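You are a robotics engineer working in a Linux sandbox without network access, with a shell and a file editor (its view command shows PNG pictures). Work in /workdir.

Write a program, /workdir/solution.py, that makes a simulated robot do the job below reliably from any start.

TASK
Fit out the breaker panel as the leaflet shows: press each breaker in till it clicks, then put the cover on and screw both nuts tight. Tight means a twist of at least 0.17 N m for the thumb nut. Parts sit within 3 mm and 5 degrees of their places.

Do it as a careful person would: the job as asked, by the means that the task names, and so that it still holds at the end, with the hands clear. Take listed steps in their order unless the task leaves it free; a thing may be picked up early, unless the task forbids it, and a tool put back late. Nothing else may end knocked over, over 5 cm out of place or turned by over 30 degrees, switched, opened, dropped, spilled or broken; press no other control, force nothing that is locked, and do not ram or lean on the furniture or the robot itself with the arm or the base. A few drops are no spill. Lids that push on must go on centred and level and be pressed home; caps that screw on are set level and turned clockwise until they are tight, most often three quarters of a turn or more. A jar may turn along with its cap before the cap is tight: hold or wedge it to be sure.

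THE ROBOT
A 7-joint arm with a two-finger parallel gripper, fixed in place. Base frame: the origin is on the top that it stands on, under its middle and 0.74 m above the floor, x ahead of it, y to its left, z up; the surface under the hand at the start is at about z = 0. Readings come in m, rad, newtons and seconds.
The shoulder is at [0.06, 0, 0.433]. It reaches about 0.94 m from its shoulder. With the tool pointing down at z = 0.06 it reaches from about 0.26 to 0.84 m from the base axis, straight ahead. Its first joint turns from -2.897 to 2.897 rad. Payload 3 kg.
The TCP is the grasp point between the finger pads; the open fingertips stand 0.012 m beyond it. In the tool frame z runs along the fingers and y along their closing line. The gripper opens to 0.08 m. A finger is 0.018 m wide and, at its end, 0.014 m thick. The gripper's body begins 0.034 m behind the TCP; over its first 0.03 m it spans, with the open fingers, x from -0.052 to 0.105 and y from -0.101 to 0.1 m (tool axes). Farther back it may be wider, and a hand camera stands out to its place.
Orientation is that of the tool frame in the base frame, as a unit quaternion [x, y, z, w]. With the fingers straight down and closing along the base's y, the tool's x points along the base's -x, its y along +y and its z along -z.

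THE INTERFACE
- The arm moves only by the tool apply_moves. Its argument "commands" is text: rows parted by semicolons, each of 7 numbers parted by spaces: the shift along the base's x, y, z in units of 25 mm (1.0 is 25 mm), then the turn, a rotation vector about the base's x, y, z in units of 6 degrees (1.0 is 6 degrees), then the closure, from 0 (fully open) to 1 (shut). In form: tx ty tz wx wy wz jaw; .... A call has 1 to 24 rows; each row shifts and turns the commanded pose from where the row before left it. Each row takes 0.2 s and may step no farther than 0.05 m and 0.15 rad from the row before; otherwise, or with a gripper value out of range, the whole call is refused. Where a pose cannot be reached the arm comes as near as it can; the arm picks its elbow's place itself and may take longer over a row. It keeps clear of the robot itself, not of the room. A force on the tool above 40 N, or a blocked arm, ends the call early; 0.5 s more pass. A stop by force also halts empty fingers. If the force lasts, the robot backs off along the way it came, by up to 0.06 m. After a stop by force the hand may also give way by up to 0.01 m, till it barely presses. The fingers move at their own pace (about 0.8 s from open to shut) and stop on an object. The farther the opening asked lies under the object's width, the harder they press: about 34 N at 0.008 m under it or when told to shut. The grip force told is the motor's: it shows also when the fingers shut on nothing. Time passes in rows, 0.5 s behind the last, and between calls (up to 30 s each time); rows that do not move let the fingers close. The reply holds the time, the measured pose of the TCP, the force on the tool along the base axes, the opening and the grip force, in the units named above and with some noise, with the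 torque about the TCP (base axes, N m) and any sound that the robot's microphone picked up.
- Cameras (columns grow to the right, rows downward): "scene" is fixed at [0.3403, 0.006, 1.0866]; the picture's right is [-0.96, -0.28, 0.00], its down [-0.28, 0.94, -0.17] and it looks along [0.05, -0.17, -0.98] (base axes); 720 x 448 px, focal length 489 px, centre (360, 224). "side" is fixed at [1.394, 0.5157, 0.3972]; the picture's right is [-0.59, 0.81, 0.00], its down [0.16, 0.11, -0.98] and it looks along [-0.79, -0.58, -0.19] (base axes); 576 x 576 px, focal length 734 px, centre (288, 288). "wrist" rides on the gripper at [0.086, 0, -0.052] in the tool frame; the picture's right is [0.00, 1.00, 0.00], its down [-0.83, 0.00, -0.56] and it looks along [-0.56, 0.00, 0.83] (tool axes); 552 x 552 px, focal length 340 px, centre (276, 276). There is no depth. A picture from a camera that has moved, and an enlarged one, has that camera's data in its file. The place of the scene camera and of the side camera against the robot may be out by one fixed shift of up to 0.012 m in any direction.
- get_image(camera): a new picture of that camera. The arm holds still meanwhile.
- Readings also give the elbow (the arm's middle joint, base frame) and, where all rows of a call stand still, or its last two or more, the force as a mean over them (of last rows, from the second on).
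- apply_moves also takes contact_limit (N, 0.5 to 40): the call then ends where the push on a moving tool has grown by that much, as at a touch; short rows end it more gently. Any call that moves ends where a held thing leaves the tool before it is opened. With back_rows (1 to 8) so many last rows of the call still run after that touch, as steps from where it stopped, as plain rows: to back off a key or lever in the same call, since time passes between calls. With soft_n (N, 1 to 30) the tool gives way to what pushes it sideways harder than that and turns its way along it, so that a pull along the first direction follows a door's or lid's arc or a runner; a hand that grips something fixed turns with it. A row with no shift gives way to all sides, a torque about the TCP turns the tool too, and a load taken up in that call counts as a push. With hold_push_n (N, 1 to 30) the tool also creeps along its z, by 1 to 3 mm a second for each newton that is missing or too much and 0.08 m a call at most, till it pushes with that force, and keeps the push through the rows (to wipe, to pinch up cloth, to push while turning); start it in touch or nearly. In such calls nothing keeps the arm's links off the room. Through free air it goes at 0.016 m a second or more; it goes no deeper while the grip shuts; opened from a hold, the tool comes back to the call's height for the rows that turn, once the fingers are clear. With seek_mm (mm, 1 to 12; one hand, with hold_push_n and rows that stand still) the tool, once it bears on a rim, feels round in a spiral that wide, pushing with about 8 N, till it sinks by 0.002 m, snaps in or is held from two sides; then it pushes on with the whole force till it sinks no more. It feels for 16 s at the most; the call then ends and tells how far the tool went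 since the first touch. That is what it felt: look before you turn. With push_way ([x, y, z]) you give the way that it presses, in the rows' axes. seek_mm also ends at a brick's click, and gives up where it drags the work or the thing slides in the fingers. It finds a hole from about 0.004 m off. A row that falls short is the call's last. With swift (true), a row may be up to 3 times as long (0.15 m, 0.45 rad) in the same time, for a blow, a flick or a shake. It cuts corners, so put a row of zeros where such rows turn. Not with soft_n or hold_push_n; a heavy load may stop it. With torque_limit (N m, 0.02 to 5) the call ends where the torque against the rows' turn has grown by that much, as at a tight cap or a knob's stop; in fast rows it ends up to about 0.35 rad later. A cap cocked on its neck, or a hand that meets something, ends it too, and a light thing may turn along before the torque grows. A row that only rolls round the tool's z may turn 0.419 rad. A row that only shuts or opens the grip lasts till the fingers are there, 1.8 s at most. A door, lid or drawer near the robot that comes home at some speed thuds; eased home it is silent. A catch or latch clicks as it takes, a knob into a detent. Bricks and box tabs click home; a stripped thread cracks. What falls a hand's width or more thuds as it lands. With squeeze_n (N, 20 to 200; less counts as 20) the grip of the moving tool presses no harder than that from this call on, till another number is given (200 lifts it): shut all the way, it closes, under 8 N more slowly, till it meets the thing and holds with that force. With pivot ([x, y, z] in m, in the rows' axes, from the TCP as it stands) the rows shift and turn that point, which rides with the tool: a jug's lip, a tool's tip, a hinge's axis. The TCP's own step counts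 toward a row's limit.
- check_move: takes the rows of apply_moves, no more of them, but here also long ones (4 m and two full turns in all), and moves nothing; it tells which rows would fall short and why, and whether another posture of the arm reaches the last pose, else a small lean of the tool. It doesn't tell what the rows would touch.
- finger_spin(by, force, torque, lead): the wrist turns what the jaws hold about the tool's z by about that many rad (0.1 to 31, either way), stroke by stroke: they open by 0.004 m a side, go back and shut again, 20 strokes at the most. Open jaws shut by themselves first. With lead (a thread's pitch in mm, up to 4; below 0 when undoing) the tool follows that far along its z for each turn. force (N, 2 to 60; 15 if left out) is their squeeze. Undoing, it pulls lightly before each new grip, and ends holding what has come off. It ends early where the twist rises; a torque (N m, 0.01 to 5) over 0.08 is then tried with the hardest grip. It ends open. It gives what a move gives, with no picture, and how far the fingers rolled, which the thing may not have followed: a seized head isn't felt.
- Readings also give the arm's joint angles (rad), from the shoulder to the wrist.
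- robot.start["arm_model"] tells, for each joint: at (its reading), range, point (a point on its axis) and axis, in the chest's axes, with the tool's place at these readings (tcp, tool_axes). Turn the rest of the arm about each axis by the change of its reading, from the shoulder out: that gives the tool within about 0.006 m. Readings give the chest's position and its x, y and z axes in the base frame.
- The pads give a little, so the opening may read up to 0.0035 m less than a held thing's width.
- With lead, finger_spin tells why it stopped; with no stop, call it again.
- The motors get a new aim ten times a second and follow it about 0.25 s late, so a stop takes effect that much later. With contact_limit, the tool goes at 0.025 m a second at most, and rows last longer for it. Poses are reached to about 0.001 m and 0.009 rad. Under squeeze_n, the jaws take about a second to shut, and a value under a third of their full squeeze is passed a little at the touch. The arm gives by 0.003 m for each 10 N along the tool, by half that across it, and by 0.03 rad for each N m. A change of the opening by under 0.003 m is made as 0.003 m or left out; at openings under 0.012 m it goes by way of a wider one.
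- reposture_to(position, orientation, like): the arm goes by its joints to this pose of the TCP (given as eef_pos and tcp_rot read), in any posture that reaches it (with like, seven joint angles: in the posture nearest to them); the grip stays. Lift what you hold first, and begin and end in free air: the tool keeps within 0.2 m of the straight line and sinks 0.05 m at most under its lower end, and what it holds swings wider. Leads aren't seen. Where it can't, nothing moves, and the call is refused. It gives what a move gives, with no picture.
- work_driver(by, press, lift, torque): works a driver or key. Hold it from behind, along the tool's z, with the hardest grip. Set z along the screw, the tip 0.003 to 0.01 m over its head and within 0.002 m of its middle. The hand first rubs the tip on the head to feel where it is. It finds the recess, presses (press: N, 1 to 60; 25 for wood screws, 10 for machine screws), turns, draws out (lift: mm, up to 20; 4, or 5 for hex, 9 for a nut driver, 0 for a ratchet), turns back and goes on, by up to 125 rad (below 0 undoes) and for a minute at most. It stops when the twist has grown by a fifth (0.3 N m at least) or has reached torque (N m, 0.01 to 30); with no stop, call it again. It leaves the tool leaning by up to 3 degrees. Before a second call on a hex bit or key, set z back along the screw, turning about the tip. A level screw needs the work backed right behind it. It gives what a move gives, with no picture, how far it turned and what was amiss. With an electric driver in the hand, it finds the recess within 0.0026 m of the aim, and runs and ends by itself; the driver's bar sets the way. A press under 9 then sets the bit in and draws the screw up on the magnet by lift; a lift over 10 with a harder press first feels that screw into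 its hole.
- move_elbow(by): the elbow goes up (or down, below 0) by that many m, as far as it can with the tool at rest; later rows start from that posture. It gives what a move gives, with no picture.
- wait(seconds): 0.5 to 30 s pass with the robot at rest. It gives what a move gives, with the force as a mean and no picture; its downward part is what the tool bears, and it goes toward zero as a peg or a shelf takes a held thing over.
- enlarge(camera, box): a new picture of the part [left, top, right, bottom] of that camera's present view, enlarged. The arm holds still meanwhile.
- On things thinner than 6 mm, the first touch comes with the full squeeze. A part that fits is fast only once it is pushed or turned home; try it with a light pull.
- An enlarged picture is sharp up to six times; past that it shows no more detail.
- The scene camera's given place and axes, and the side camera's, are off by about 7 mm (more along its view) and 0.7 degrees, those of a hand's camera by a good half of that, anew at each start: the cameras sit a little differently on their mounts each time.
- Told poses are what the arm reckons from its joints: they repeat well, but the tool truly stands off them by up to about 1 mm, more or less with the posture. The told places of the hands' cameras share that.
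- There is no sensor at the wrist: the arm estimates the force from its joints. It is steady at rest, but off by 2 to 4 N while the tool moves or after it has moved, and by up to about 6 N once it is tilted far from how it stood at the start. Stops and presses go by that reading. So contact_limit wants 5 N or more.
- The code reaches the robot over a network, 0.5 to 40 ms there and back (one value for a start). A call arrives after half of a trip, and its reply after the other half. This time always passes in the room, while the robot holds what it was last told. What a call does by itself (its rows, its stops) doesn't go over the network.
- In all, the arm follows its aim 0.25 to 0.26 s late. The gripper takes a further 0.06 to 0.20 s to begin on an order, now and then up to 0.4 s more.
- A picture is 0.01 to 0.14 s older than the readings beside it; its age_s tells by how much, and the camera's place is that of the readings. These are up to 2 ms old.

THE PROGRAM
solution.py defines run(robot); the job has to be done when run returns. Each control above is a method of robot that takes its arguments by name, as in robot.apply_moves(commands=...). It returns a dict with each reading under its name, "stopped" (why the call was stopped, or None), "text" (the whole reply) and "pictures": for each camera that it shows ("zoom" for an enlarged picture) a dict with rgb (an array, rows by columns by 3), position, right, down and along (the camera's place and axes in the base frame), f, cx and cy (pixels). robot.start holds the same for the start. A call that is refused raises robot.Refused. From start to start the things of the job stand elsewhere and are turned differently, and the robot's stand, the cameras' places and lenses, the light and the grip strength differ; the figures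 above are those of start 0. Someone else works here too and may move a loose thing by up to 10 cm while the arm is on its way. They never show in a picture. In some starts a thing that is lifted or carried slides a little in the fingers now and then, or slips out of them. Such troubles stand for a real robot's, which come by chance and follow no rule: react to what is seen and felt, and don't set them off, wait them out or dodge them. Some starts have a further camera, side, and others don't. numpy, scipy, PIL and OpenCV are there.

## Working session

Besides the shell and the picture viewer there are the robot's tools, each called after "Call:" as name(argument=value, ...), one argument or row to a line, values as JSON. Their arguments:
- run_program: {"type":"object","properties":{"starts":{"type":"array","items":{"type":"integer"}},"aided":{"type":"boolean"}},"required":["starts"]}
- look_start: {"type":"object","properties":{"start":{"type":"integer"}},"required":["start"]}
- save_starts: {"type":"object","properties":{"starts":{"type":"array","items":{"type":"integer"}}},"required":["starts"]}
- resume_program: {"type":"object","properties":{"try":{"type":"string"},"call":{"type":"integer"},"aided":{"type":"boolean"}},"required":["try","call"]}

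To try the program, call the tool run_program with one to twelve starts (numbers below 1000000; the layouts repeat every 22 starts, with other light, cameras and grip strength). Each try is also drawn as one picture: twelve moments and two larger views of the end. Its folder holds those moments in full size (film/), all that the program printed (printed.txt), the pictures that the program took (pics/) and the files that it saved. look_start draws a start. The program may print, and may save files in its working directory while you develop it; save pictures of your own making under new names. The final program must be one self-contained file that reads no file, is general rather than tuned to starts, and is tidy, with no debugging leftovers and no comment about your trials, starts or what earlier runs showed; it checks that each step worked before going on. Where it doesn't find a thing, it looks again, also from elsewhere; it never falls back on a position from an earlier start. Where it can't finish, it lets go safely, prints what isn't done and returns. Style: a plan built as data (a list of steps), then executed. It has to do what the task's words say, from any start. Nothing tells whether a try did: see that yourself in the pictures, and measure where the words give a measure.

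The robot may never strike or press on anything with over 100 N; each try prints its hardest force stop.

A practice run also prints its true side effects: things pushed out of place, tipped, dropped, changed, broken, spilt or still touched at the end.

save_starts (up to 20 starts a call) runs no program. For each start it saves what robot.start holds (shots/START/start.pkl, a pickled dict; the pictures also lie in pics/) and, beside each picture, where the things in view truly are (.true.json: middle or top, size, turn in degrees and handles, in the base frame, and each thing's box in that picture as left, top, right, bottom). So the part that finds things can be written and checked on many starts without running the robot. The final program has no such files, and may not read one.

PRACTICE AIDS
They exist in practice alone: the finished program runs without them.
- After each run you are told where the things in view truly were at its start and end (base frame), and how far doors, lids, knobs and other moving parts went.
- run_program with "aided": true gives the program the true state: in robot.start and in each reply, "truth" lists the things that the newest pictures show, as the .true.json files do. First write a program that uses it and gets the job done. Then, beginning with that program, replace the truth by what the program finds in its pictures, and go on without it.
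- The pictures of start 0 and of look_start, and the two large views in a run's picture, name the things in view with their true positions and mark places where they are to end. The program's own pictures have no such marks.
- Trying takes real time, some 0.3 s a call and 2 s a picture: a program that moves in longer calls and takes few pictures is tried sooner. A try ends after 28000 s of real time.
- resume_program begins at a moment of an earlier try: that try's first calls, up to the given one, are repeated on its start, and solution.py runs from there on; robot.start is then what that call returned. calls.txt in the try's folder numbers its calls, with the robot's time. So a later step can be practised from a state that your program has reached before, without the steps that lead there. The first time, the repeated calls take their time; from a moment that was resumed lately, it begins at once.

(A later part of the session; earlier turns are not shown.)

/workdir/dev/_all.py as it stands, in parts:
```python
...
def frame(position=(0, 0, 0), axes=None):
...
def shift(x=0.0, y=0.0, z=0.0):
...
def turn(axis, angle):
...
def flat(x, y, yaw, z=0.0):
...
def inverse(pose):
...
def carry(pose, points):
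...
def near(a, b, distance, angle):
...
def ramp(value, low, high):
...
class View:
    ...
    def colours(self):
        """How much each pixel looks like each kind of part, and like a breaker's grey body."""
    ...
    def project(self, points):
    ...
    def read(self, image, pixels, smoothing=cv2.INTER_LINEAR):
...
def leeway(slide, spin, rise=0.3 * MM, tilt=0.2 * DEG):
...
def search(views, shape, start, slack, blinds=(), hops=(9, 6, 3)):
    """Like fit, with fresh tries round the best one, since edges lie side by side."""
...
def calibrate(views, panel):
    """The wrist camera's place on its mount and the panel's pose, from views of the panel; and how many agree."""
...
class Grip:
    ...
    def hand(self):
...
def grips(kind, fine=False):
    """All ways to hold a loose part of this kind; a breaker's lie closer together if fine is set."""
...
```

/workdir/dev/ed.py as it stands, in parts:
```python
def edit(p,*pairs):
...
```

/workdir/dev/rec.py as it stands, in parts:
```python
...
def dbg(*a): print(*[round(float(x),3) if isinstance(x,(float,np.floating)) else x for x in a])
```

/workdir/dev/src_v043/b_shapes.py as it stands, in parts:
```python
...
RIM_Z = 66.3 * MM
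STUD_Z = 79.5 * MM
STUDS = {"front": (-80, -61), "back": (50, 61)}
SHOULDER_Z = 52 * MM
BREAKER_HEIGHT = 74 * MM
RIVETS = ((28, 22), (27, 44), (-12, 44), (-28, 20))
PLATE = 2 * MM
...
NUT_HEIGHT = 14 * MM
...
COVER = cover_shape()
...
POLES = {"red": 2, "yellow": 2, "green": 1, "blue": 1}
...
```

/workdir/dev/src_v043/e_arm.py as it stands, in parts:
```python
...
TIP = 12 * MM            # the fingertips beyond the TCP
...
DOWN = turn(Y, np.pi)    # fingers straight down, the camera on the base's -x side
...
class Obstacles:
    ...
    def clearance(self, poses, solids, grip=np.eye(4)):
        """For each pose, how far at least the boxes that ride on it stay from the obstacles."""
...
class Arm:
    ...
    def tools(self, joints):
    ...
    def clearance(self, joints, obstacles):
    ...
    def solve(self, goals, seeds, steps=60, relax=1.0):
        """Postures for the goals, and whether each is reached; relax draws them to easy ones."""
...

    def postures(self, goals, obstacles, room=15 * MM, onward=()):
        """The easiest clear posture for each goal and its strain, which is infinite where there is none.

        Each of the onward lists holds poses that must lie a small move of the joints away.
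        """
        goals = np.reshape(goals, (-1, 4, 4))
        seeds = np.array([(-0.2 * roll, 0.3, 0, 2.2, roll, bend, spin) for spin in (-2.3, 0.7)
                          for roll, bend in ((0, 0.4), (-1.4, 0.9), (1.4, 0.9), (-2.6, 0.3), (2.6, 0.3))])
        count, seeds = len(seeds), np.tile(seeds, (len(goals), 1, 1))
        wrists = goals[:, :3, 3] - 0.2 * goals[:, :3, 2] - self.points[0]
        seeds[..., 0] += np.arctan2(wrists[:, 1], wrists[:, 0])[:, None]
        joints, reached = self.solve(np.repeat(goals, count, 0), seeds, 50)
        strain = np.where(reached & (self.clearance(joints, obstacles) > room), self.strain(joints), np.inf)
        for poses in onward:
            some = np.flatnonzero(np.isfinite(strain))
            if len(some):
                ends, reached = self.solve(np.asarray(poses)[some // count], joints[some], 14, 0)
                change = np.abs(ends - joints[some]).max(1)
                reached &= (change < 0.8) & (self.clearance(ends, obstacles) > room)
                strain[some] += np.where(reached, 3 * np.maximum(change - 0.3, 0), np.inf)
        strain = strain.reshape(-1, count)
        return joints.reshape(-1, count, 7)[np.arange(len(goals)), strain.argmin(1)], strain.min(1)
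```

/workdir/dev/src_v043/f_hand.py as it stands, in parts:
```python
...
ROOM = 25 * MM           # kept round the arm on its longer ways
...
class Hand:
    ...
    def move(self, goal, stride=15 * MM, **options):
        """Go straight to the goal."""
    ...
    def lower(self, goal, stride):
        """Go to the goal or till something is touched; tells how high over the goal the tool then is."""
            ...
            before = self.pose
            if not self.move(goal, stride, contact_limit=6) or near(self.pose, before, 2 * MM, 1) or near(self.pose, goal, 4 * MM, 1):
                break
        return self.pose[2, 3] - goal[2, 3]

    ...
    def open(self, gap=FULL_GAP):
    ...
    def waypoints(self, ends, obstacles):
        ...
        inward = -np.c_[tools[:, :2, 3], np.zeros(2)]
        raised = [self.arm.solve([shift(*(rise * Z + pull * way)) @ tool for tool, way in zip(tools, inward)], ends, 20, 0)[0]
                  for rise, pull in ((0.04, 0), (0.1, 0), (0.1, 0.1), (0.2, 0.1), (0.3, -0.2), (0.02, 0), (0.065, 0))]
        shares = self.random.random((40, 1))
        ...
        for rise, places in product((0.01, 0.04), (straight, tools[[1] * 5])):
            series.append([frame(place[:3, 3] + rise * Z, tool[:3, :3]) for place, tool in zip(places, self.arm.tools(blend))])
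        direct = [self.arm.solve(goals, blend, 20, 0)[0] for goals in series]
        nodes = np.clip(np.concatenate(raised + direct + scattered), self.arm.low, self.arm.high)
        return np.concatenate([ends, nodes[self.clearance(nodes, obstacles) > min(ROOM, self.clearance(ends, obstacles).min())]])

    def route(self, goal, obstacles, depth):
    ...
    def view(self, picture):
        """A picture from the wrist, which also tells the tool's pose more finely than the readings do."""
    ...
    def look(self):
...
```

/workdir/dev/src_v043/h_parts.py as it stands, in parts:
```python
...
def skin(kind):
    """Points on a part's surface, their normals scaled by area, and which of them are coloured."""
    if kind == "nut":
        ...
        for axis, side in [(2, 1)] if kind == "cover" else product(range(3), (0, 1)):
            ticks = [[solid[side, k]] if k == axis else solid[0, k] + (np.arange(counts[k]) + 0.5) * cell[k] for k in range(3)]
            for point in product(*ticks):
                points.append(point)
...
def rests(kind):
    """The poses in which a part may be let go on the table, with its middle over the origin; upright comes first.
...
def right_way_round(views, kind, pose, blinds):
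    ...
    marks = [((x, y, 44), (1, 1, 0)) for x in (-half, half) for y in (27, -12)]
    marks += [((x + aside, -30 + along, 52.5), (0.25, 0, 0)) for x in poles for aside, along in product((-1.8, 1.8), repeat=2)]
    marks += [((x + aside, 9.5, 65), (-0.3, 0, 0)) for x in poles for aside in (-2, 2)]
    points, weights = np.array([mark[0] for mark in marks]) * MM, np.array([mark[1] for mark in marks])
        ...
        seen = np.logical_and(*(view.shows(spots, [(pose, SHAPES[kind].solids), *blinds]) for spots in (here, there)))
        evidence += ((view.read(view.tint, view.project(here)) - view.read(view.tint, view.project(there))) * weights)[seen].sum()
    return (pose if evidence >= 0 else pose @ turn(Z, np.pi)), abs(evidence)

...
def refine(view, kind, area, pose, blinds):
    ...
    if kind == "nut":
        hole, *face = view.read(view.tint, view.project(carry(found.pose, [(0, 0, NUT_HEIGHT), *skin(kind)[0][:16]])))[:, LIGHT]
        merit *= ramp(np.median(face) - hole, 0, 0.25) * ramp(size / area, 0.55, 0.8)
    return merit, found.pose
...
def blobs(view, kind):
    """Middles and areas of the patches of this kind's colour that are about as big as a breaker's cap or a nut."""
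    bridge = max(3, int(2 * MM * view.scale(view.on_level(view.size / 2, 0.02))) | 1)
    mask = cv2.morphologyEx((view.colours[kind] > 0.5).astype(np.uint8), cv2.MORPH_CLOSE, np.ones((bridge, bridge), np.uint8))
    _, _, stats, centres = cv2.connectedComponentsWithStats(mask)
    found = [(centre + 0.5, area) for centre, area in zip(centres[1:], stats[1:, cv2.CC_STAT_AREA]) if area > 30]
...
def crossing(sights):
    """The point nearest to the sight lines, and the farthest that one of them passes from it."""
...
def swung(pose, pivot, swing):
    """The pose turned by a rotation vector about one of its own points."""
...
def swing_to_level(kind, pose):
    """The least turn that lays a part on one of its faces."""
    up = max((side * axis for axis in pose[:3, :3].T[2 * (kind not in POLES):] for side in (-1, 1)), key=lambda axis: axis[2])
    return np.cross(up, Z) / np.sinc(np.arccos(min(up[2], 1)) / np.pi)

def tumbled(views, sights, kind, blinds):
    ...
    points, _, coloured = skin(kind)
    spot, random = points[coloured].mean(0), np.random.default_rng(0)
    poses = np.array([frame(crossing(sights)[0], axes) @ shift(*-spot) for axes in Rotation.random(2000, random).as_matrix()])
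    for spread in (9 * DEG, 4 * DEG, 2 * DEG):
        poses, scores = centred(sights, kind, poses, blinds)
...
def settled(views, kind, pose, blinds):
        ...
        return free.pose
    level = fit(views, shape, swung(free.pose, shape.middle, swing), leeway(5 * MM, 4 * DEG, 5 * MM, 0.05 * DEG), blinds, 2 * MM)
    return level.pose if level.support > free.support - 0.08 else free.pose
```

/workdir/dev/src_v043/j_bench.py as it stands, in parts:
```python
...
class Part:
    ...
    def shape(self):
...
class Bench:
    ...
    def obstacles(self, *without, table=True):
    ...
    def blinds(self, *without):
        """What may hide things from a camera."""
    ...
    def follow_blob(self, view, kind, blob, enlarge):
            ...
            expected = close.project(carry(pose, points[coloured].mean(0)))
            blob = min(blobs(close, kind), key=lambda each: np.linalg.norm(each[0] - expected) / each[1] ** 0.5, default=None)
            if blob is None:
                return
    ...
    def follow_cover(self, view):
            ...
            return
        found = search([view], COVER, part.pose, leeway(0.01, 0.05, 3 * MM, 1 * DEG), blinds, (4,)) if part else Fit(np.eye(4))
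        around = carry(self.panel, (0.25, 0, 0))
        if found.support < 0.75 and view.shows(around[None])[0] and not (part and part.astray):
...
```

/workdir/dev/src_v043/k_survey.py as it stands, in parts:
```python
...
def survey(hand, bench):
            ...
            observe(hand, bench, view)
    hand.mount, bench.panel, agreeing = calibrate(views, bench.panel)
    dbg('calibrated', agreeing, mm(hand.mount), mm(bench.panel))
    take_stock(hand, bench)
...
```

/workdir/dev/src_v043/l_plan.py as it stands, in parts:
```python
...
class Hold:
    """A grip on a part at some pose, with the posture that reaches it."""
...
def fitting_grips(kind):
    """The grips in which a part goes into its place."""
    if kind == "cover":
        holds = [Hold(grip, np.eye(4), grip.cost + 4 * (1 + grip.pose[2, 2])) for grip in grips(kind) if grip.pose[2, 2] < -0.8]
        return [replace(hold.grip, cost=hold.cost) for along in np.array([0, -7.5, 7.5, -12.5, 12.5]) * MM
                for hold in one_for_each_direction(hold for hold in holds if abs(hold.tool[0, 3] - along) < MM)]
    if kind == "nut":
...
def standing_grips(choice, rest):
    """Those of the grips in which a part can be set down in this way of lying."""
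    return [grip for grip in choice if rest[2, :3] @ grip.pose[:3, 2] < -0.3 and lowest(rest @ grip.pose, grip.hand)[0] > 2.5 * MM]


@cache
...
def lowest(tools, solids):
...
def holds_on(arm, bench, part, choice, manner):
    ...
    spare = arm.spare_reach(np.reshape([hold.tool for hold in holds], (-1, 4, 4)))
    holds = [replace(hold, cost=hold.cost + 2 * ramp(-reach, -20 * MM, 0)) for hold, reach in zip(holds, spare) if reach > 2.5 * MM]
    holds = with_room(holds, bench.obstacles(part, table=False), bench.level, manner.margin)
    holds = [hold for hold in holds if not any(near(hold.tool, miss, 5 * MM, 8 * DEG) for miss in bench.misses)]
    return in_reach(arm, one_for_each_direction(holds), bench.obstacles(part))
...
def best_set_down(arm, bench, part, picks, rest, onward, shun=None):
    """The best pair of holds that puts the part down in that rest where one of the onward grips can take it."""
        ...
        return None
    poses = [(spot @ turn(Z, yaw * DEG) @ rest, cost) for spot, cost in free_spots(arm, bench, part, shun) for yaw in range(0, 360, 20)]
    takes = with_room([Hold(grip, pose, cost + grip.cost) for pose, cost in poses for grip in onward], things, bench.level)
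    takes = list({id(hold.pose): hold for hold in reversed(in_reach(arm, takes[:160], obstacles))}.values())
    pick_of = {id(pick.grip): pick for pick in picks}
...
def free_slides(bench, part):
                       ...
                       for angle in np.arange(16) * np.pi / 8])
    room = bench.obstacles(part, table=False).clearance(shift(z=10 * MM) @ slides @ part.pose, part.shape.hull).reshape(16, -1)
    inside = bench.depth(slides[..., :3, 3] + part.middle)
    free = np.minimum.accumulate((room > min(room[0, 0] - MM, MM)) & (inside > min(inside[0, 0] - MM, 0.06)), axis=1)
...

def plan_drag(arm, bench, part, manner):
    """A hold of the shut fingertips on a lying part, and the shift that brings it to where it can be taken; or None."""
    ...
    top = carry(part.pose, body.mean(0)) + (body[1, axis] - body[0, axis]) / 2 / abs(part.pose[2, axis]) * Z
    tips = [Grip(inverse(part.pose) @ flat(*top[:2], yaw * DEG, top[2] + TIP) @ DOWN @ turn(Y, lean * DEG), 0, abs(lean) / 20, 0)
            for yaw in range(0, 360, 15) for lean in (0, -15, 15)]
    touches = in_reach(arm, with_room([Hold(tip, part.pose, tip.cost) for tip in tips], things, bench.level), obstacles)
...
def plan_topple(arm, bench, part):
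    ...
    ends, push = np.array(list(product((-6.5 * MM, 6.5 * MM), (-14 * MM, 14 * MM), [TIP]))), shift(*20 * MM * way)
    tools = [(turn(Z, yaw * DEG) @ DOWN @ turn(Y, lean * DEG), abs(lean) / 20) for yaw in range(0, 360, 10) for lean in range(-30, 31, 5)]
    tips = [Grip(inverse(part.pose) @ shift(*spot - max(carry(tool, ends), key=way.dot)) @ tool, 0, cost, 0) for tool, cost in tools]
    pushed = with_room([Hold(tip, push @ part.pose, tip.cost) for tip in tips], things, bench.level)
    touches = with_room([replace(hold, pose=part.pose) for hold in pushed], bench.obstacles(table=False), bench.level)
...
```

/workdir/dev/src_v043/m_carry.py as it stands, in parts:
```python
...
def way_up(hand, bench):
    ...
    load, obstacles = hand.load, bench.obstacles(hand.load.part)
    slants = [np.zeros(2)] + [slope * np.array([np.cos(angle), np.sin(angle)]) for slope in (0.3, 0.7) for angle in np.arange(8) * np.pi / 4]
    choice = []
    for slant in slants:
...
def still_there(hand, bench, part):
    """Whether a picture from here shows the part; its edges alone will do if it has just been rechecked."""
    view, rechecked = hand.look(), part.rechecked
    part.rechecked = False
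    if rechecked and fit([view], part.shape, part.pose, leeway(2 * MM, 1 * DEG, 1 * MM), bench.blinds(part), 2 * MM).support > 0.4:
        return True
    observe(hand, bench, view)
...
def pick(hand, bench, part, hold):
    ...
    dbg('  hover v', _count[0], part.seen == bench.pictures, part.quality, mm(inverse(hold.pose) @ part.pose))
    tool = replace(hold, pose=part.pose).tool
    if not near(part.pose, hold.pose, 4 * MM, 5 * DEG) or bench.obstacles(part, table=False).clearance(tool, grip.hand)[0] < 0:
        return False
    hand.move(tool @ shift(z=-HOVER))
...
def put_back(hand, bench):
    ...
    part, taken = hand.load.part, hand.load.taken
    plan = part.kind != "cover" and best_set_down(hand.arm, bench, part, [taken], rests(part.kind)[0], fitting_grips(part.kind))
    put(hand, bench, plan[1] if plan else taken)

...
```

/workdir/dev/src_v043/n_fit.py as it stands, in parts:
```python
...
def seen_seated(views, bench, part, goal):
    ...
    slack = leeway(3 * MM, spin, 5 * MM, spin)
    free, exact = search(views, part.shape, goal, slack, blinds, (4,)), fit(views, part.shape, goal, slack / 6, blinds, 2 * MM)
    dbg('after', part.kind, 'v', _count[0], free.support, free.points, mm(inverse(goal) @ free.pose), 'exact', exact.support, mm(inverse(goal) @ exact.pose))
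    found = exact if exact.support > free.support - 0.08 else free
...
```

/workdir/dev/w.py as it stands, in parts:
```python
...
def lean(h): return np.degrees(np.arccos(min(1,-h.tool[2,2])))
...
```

View /workdir/v/a.png

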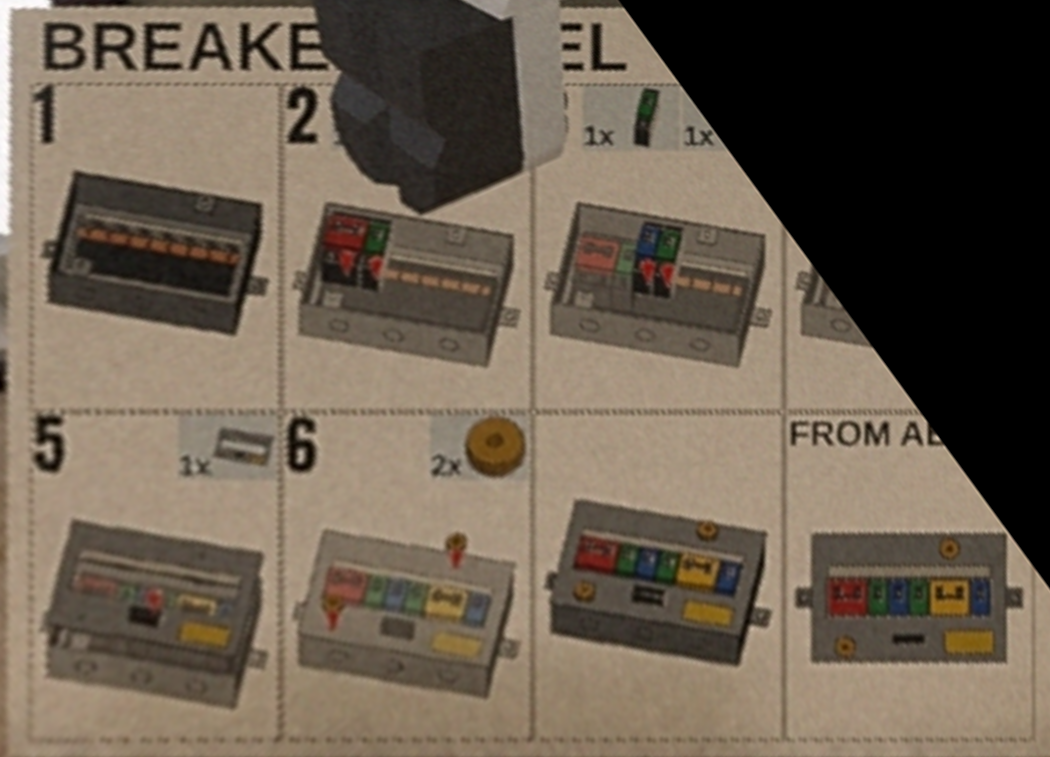

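```bash
cd /workdir && cat > /tmp/ed1.py <<'EOF'
exec(open('dev/ed.py').read())
edit('b_shapes.py',('STUD_Z = 79.5 * MM\n',''),('BREAKER_HEIGHT = 74 * MM\n',''))
edit('k_survey.py',("""    hand.mount, bench.panel, agreeing = calibrate(views, bench.panel)
    dbg('calibrated', agreeing, mm""","""    hand.mount, bench.panel, _ = calibrate(views, bench.panel)
    dbg('calibrated', mm"""))
edit('f_hand.py',
("""            if not self.move(goal, stride, contact_limit=6) or near(self.pose, before, 2 * MM, 1) or near(self.pose, goal, 4 * MM, 1):
""","""            stopped = self.move(goal, stride, contact_limit=6)
            if not stopped or near(self.pose, before, 2 * MM, 1) or near(self.pose, goal, 4 * MM, 1):
"""),
("""        raised = [self.arm.solve([shift(*(rise * Z + pull * way)) @ tool for tool, way in zip(tools, inward)], ends, 20, 0)[0]
""","""        raised = [self.arm.nearest([shift(*(rise * Z + pull * way)) @ tool for tool, way in zip(tools, inward)], ends)
"""),
("""            series.append([frame(place[:3, 3] + rise * Z, tool[:3, :3]) for place, tool in zip(places, self.arm.tools(blend))])
        direct = [self.arm.solve(goals, blend, 20, 0)[0] for goals in series]
""","""            series.append([frame(place[:3, 3] + rise * Z, tool[:3, :3])
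                           for place, tool in zip(places, self.arm.tools(blend))])
        direct = [self.arm.nearest(goals, blend) for goals in series]
"""),
("""        return np.concatenate([ends, nodes[self.clearance(nodes, obstacles) > min(ROOM, self.clearance(ends, obstacles).min())]])
""","""        needed = min(ROOM, self.clearance(ends, obstacles).min())
        return np.concatenate([ends, nodes[self.clearance(nodes, obstacles) > needed]])
"""))
edit('e_arm.py',("""    def postures(self, goals""",'''    def nearest(self, goals, joints):
        """The postures for the goals that lie next to these."""
        return self.solve(goals, joints, 20, 0)[0]

    def postures(self, goals'''))
edit('h_parts.py',
("""            ticks = [[solid[side, k]] if k == axis else solid[0, k] + (np.arange(counts[k]) + 0.5) * cell[k] for k in range(3)]
""","""            ticks = [solid[0, k] + (np.arange(counts[k]) + 0.5) * cell[k] for k in range(3)]
            ticks[axis] = [solid[side, axis]]
"""),
("""    marks += [((x + aside, -30 + along, 52.5), (0.25, 0, 0)) for x in poles for aside, along in product((-1.8, 1.8), repeat=2)]
""","""    marks += [((x + aside, y, 52.5), (0.25, 0, 0)) for x in poles for aside in (-1.8, 1.8) for y in (-31.8, -28.2)]
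"""),
("""        evidence += ((view.read(view.tint, view.project(here)) - view.read(view.tint, view.project(there))) * weights)[seen].sum()
""","""        contrast = view.read(view.tint, view.project(here)) - view.read(view.tint, view.project(there))
        evidence += (contrast * weights)[seen].sum()
"""),
("""        hole, *face = view.read(view.tint, view.project(carry(found.pose, [(0, 0, NUT_HEIGHT), *skin(kind)[0][:16]])))[:, LIGHT]
""","""        top = carry(found.pose, [(0, 0, NUT_HEIGHT), *skin(kind)[0][:16]])
        hole, *face = view.read(view.tint, view.project(top))[:, LIGHT]
"""),
("""    mask = cv2.morphologyEx((view.colours[kind] > 0.5).astype(np.uint8), cv2.MORPH_CLOSE, np.ones((bridge, bridge), np.uint8))
""","""    mask = (view.colours[kind] > 0.5).astype(np.uint8)
    mask = cv2.morphologyEx(mask, cv2.MORPH_CLOSE, np.ones((bridge, bridge), np.uint8))
"""),
("""    up = max((side * axis for axis in pose[:3, :3].T[2 * (kind not in POLES):] for side in (-1, 1)), key=lambda axis: axis[2])
""","""    axes = pose[:3, :3].T if kind in POLES else [pose[:3, 2]]
    up = max((side * axis for axis in axes for side in (-1, 1)), key=lambda axis: axis[2])
"""),
("""    spot, random = points[coloured].mean(0), np.random.default_rng(0)
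    poses = np.array([frame(crossing(sights)[0], axes) @ shift(*-spot) for axes in Rotation.random(2000, random).as_matrix()])
""","""    spot, place, random = points[coloured].mean(0), crossing(sights)[0], np.random.default_rng(0)
    poses = np.array([frame(place, axes) @ shift(*-spot) for axes in Rotation.random(2000, random).as_matrix()])
"""),
("""    level = fit(views, shape, swung(free.pose, shape.middle, swing), leeway(5 * MM, 4 * DEG, 5 * MM, 0.05 * DEG), blinds, 2 * MM)
""","""    laid = swung(free.pose, shape.middle, swing)
    level = fit(views, shape, laid, leeway(5 * MM, 4 * DEG, 5 * MM, 0.05 * DEG), blinds, 2 * MM)
"""))
edit('j_bench.py',
("""            blob = min(blobs(close, kind), key=lambda each: np.linalg.norm(each[0] - expected) / each[1] ** 0.5, default=None)
""","""            blob = min(blobs(close, kind), default=None,
                       key=lambda each: np.linalg.norm(each[0] - expected) / each[1] ** 0.5)
"""),
("""        found = search([view], COVER, part.pose, leeway(0.01, 0.05, 3 * MM, 1 * DEG), blinds, (4,)) if part else Fit(np.eye(4))
""","""        slack = leeway(0.01, 0.05, 3 * MM, 1 * DEG)
        found = search([view], COVER, part.pose, slack, blinds, (4,)) if part else Fit(np.eye(4))
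"""))
edit('l_plan.py',
("""        holds = [Hold(grip, np.eye(4), grip.cost + 4 * (1 + grip.pose[2, 2])) for grip in grips(kind) if grip.pose[2, 2] < -0.8]
""","""        holds = [Hold(grip, np.eye(4), grip.cost + 4 * (1 + grip.pose[2, 2]))
                 for grip in grips(kind) if grip.pose[2, 2] < -0.8]
"""),
("""    return [grip for grip in choice if rest[2, :3] @ grip.pose[:3, 2] < -0.3 and lowest(rest @ grip.pose, grip.hand)[0] > 2.5 * MM]
""","""    return [grip for grip in choice
            if rest[2, :3] @ grip.pose[:3, 2] < -0.3 and lowest(rest @ grip.pose, grip.hand)[0] > 2.5 * MM]
"""),
("""    holds = [replace(hold, cost=hold.cost + 2 * ramp(-reach, -20 * MM, 0)) for hold, reach in zip(holds, spare) if reach > 2.5 * MM]
""","""    holds = [replace(hold, cost=hold.cost + 2 * ramp(-reach, -20 * MM, 0))
             for hold, reach in zip(holds, spare) if reach > 2.5 * MM]
"""),
("""    poses = [(spot @ turn(Z, yaw * DEG) @ rest, cost) for spot, cost in free_spots(arm, bench, part, shun) for yaw in range(0, 360, 20)]
""","""    poses = [(spot @ turn(Z, yaw * DEG) @ rest, cost)
             for spot, cost in free_spots(arm, bench, part, shun) for yaw in range(0, 360, 20)]
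"""),
("""    room = bench.obstacles(part, table=False).clearance(shift(z=10 * MM) @ slides @ part.pose, part.shape.hull).reshape(16, -1)
""","""    things = bench.obstacles(part, table=False)
    room = things.clearance(shift(z=10 * MM) @ slides @ part.pose, part.shape.hull).reshape(16, -1)
"""),
("""def plan_drag(arm,""",'''def fingertips(part, tool):
    """The shut fingertips at this pose of the tool, as a grip on a part; dearer the more they lean."""
    return Grip(inverse(part.pose) @ tool, 0, np.arccos(min(-tool[2, 2], 1)) / (20 * DEG), 0)


def plan_drag(arm,'''),
("""    tips = [Grip(inverse(part.pose) @ flat(*top[:2], yaw * DEG, top[2] + TIP) @ DOWN @ turn(Y, lean * DEG), 0, abs(lean) / 20, 0)
""","""    tips = [fingertips(part, flat(*top[:2], yaw * DEG, top[2] + TIP) @ DOWN @ turn(Y, lean * DEG))
"""),
("""    tools = [(turn(Z, yaw * DEG) @ DOWN @ turn(Y, lean * DEG), abs(lean) / 20) for yaw in range(0, 360, 10) for lean in range(-30, 31, 5)]
    tips = [Grip(inverse(part.pose) @ shift(*spot - max(carry(tool, ends), key=way.dot)) @ tool, 0, cost, 0) for tool, cost in tools]
""","""    tools = [turn(Z, yaw * DEG) @ DOWN @ turn(Y, lean * DEG) for yaw in range(0, 360, 10) for lean in range(-30, 31, 5)]
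    tips = [fingertips(part, shift(*spot - max(carry(tool, ends), key=way.dot)) @ tool) for tool in tools]
"""))
edit('m_carry.py',
("""    slants = [np.zeros(2)] + [slope * np.array([np.cos(angle), np.sin(angle)]) for slope in (0.3, 0.7) for angle in np.arange(8) * np.pi / 4]
""","""    slants = [np.zeros(2)] + [slope * turn(Z, yaw * DEG)[:2, 0] for slope in (0.3, 0.7) for yaw in range(0, 360, 45)]
"""),
("""    view, rechecked = hand.look(), part.rechecked
    part.rechecked = False
    if rechecked and fit([view], part.shape, part.pose, leeway(2 * MM, 1 * DEG, 1 * MM), bench.blinds(part), 2 * MM).support > 0.4:
""","""    view, rechecked, slack = hand.look(), part.rechecked, leeway(2 * MM, 1 * DEG, 1 * MM)
    part.rechecked = False
    if rechecked and fit([view], part.shape, part.pose, slack, bench.blinds(part), 2 * MM).support > 0.4:
"""),
("""    tool = replace(hold, pose=part.pose).tool
    if not near(part.pose, hold.pose, 4 * MM, 5 * DEG) or bench.obstacles(part, table=False).clearance(tool, grip.hand)[0] < 0:
""","""    tool, things = replace(hold, pose=part.pose).tool, bench.obstacles(part, table=False)
    if not near(part.pose, hold.pose, 4 * MM, 5 * DEG) or things.clearance(tool, grip.hand)[0] < 0:
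"""),
("""    plan = part.kind != "cover" and best_set_down(hand.arm, bench, part, [taken], rests(part.kind)[0], fitting_grips(part.kind))
""","""    kind = part.kind
    plan = kind != "cover" and best_set_down(hand.arm, bench, part, [taken], rests(kind)[0], fitting_grips(kind))
"""))
edit('n_fit.py',
("""    free, exact = search(views, part.shape, goal, slack, blinds, (4,)), fit(views, part.shape, goal, slack / 6, blinds, 2 * MM)
""","""    free = search(views, part.shape, goal, slack, blinds, (4,))
    exact = fit(views, part.shape, goal, slack / 6, blinds, 2 * MM)
"""))
EOF
python3 /tmp/ed1.py && python3 dev/lint.py 125 && python3 dev/t_rim.py && python3 dev/build.py rec
```

```text
unused def run
2356 lines
(np.float64(0.0), np.float64(0.7106514819546952), array([-0.02 ,  0.001,  0.   ])) 0.12651443481445312
(np.float64(0.0), np.float64(0.37366497863339027), array([ 0.032,  0.078, -0.   ])) 4.122081518173218
(np.float64(15.000000000000018), np.float64(15.000000000000018))
```

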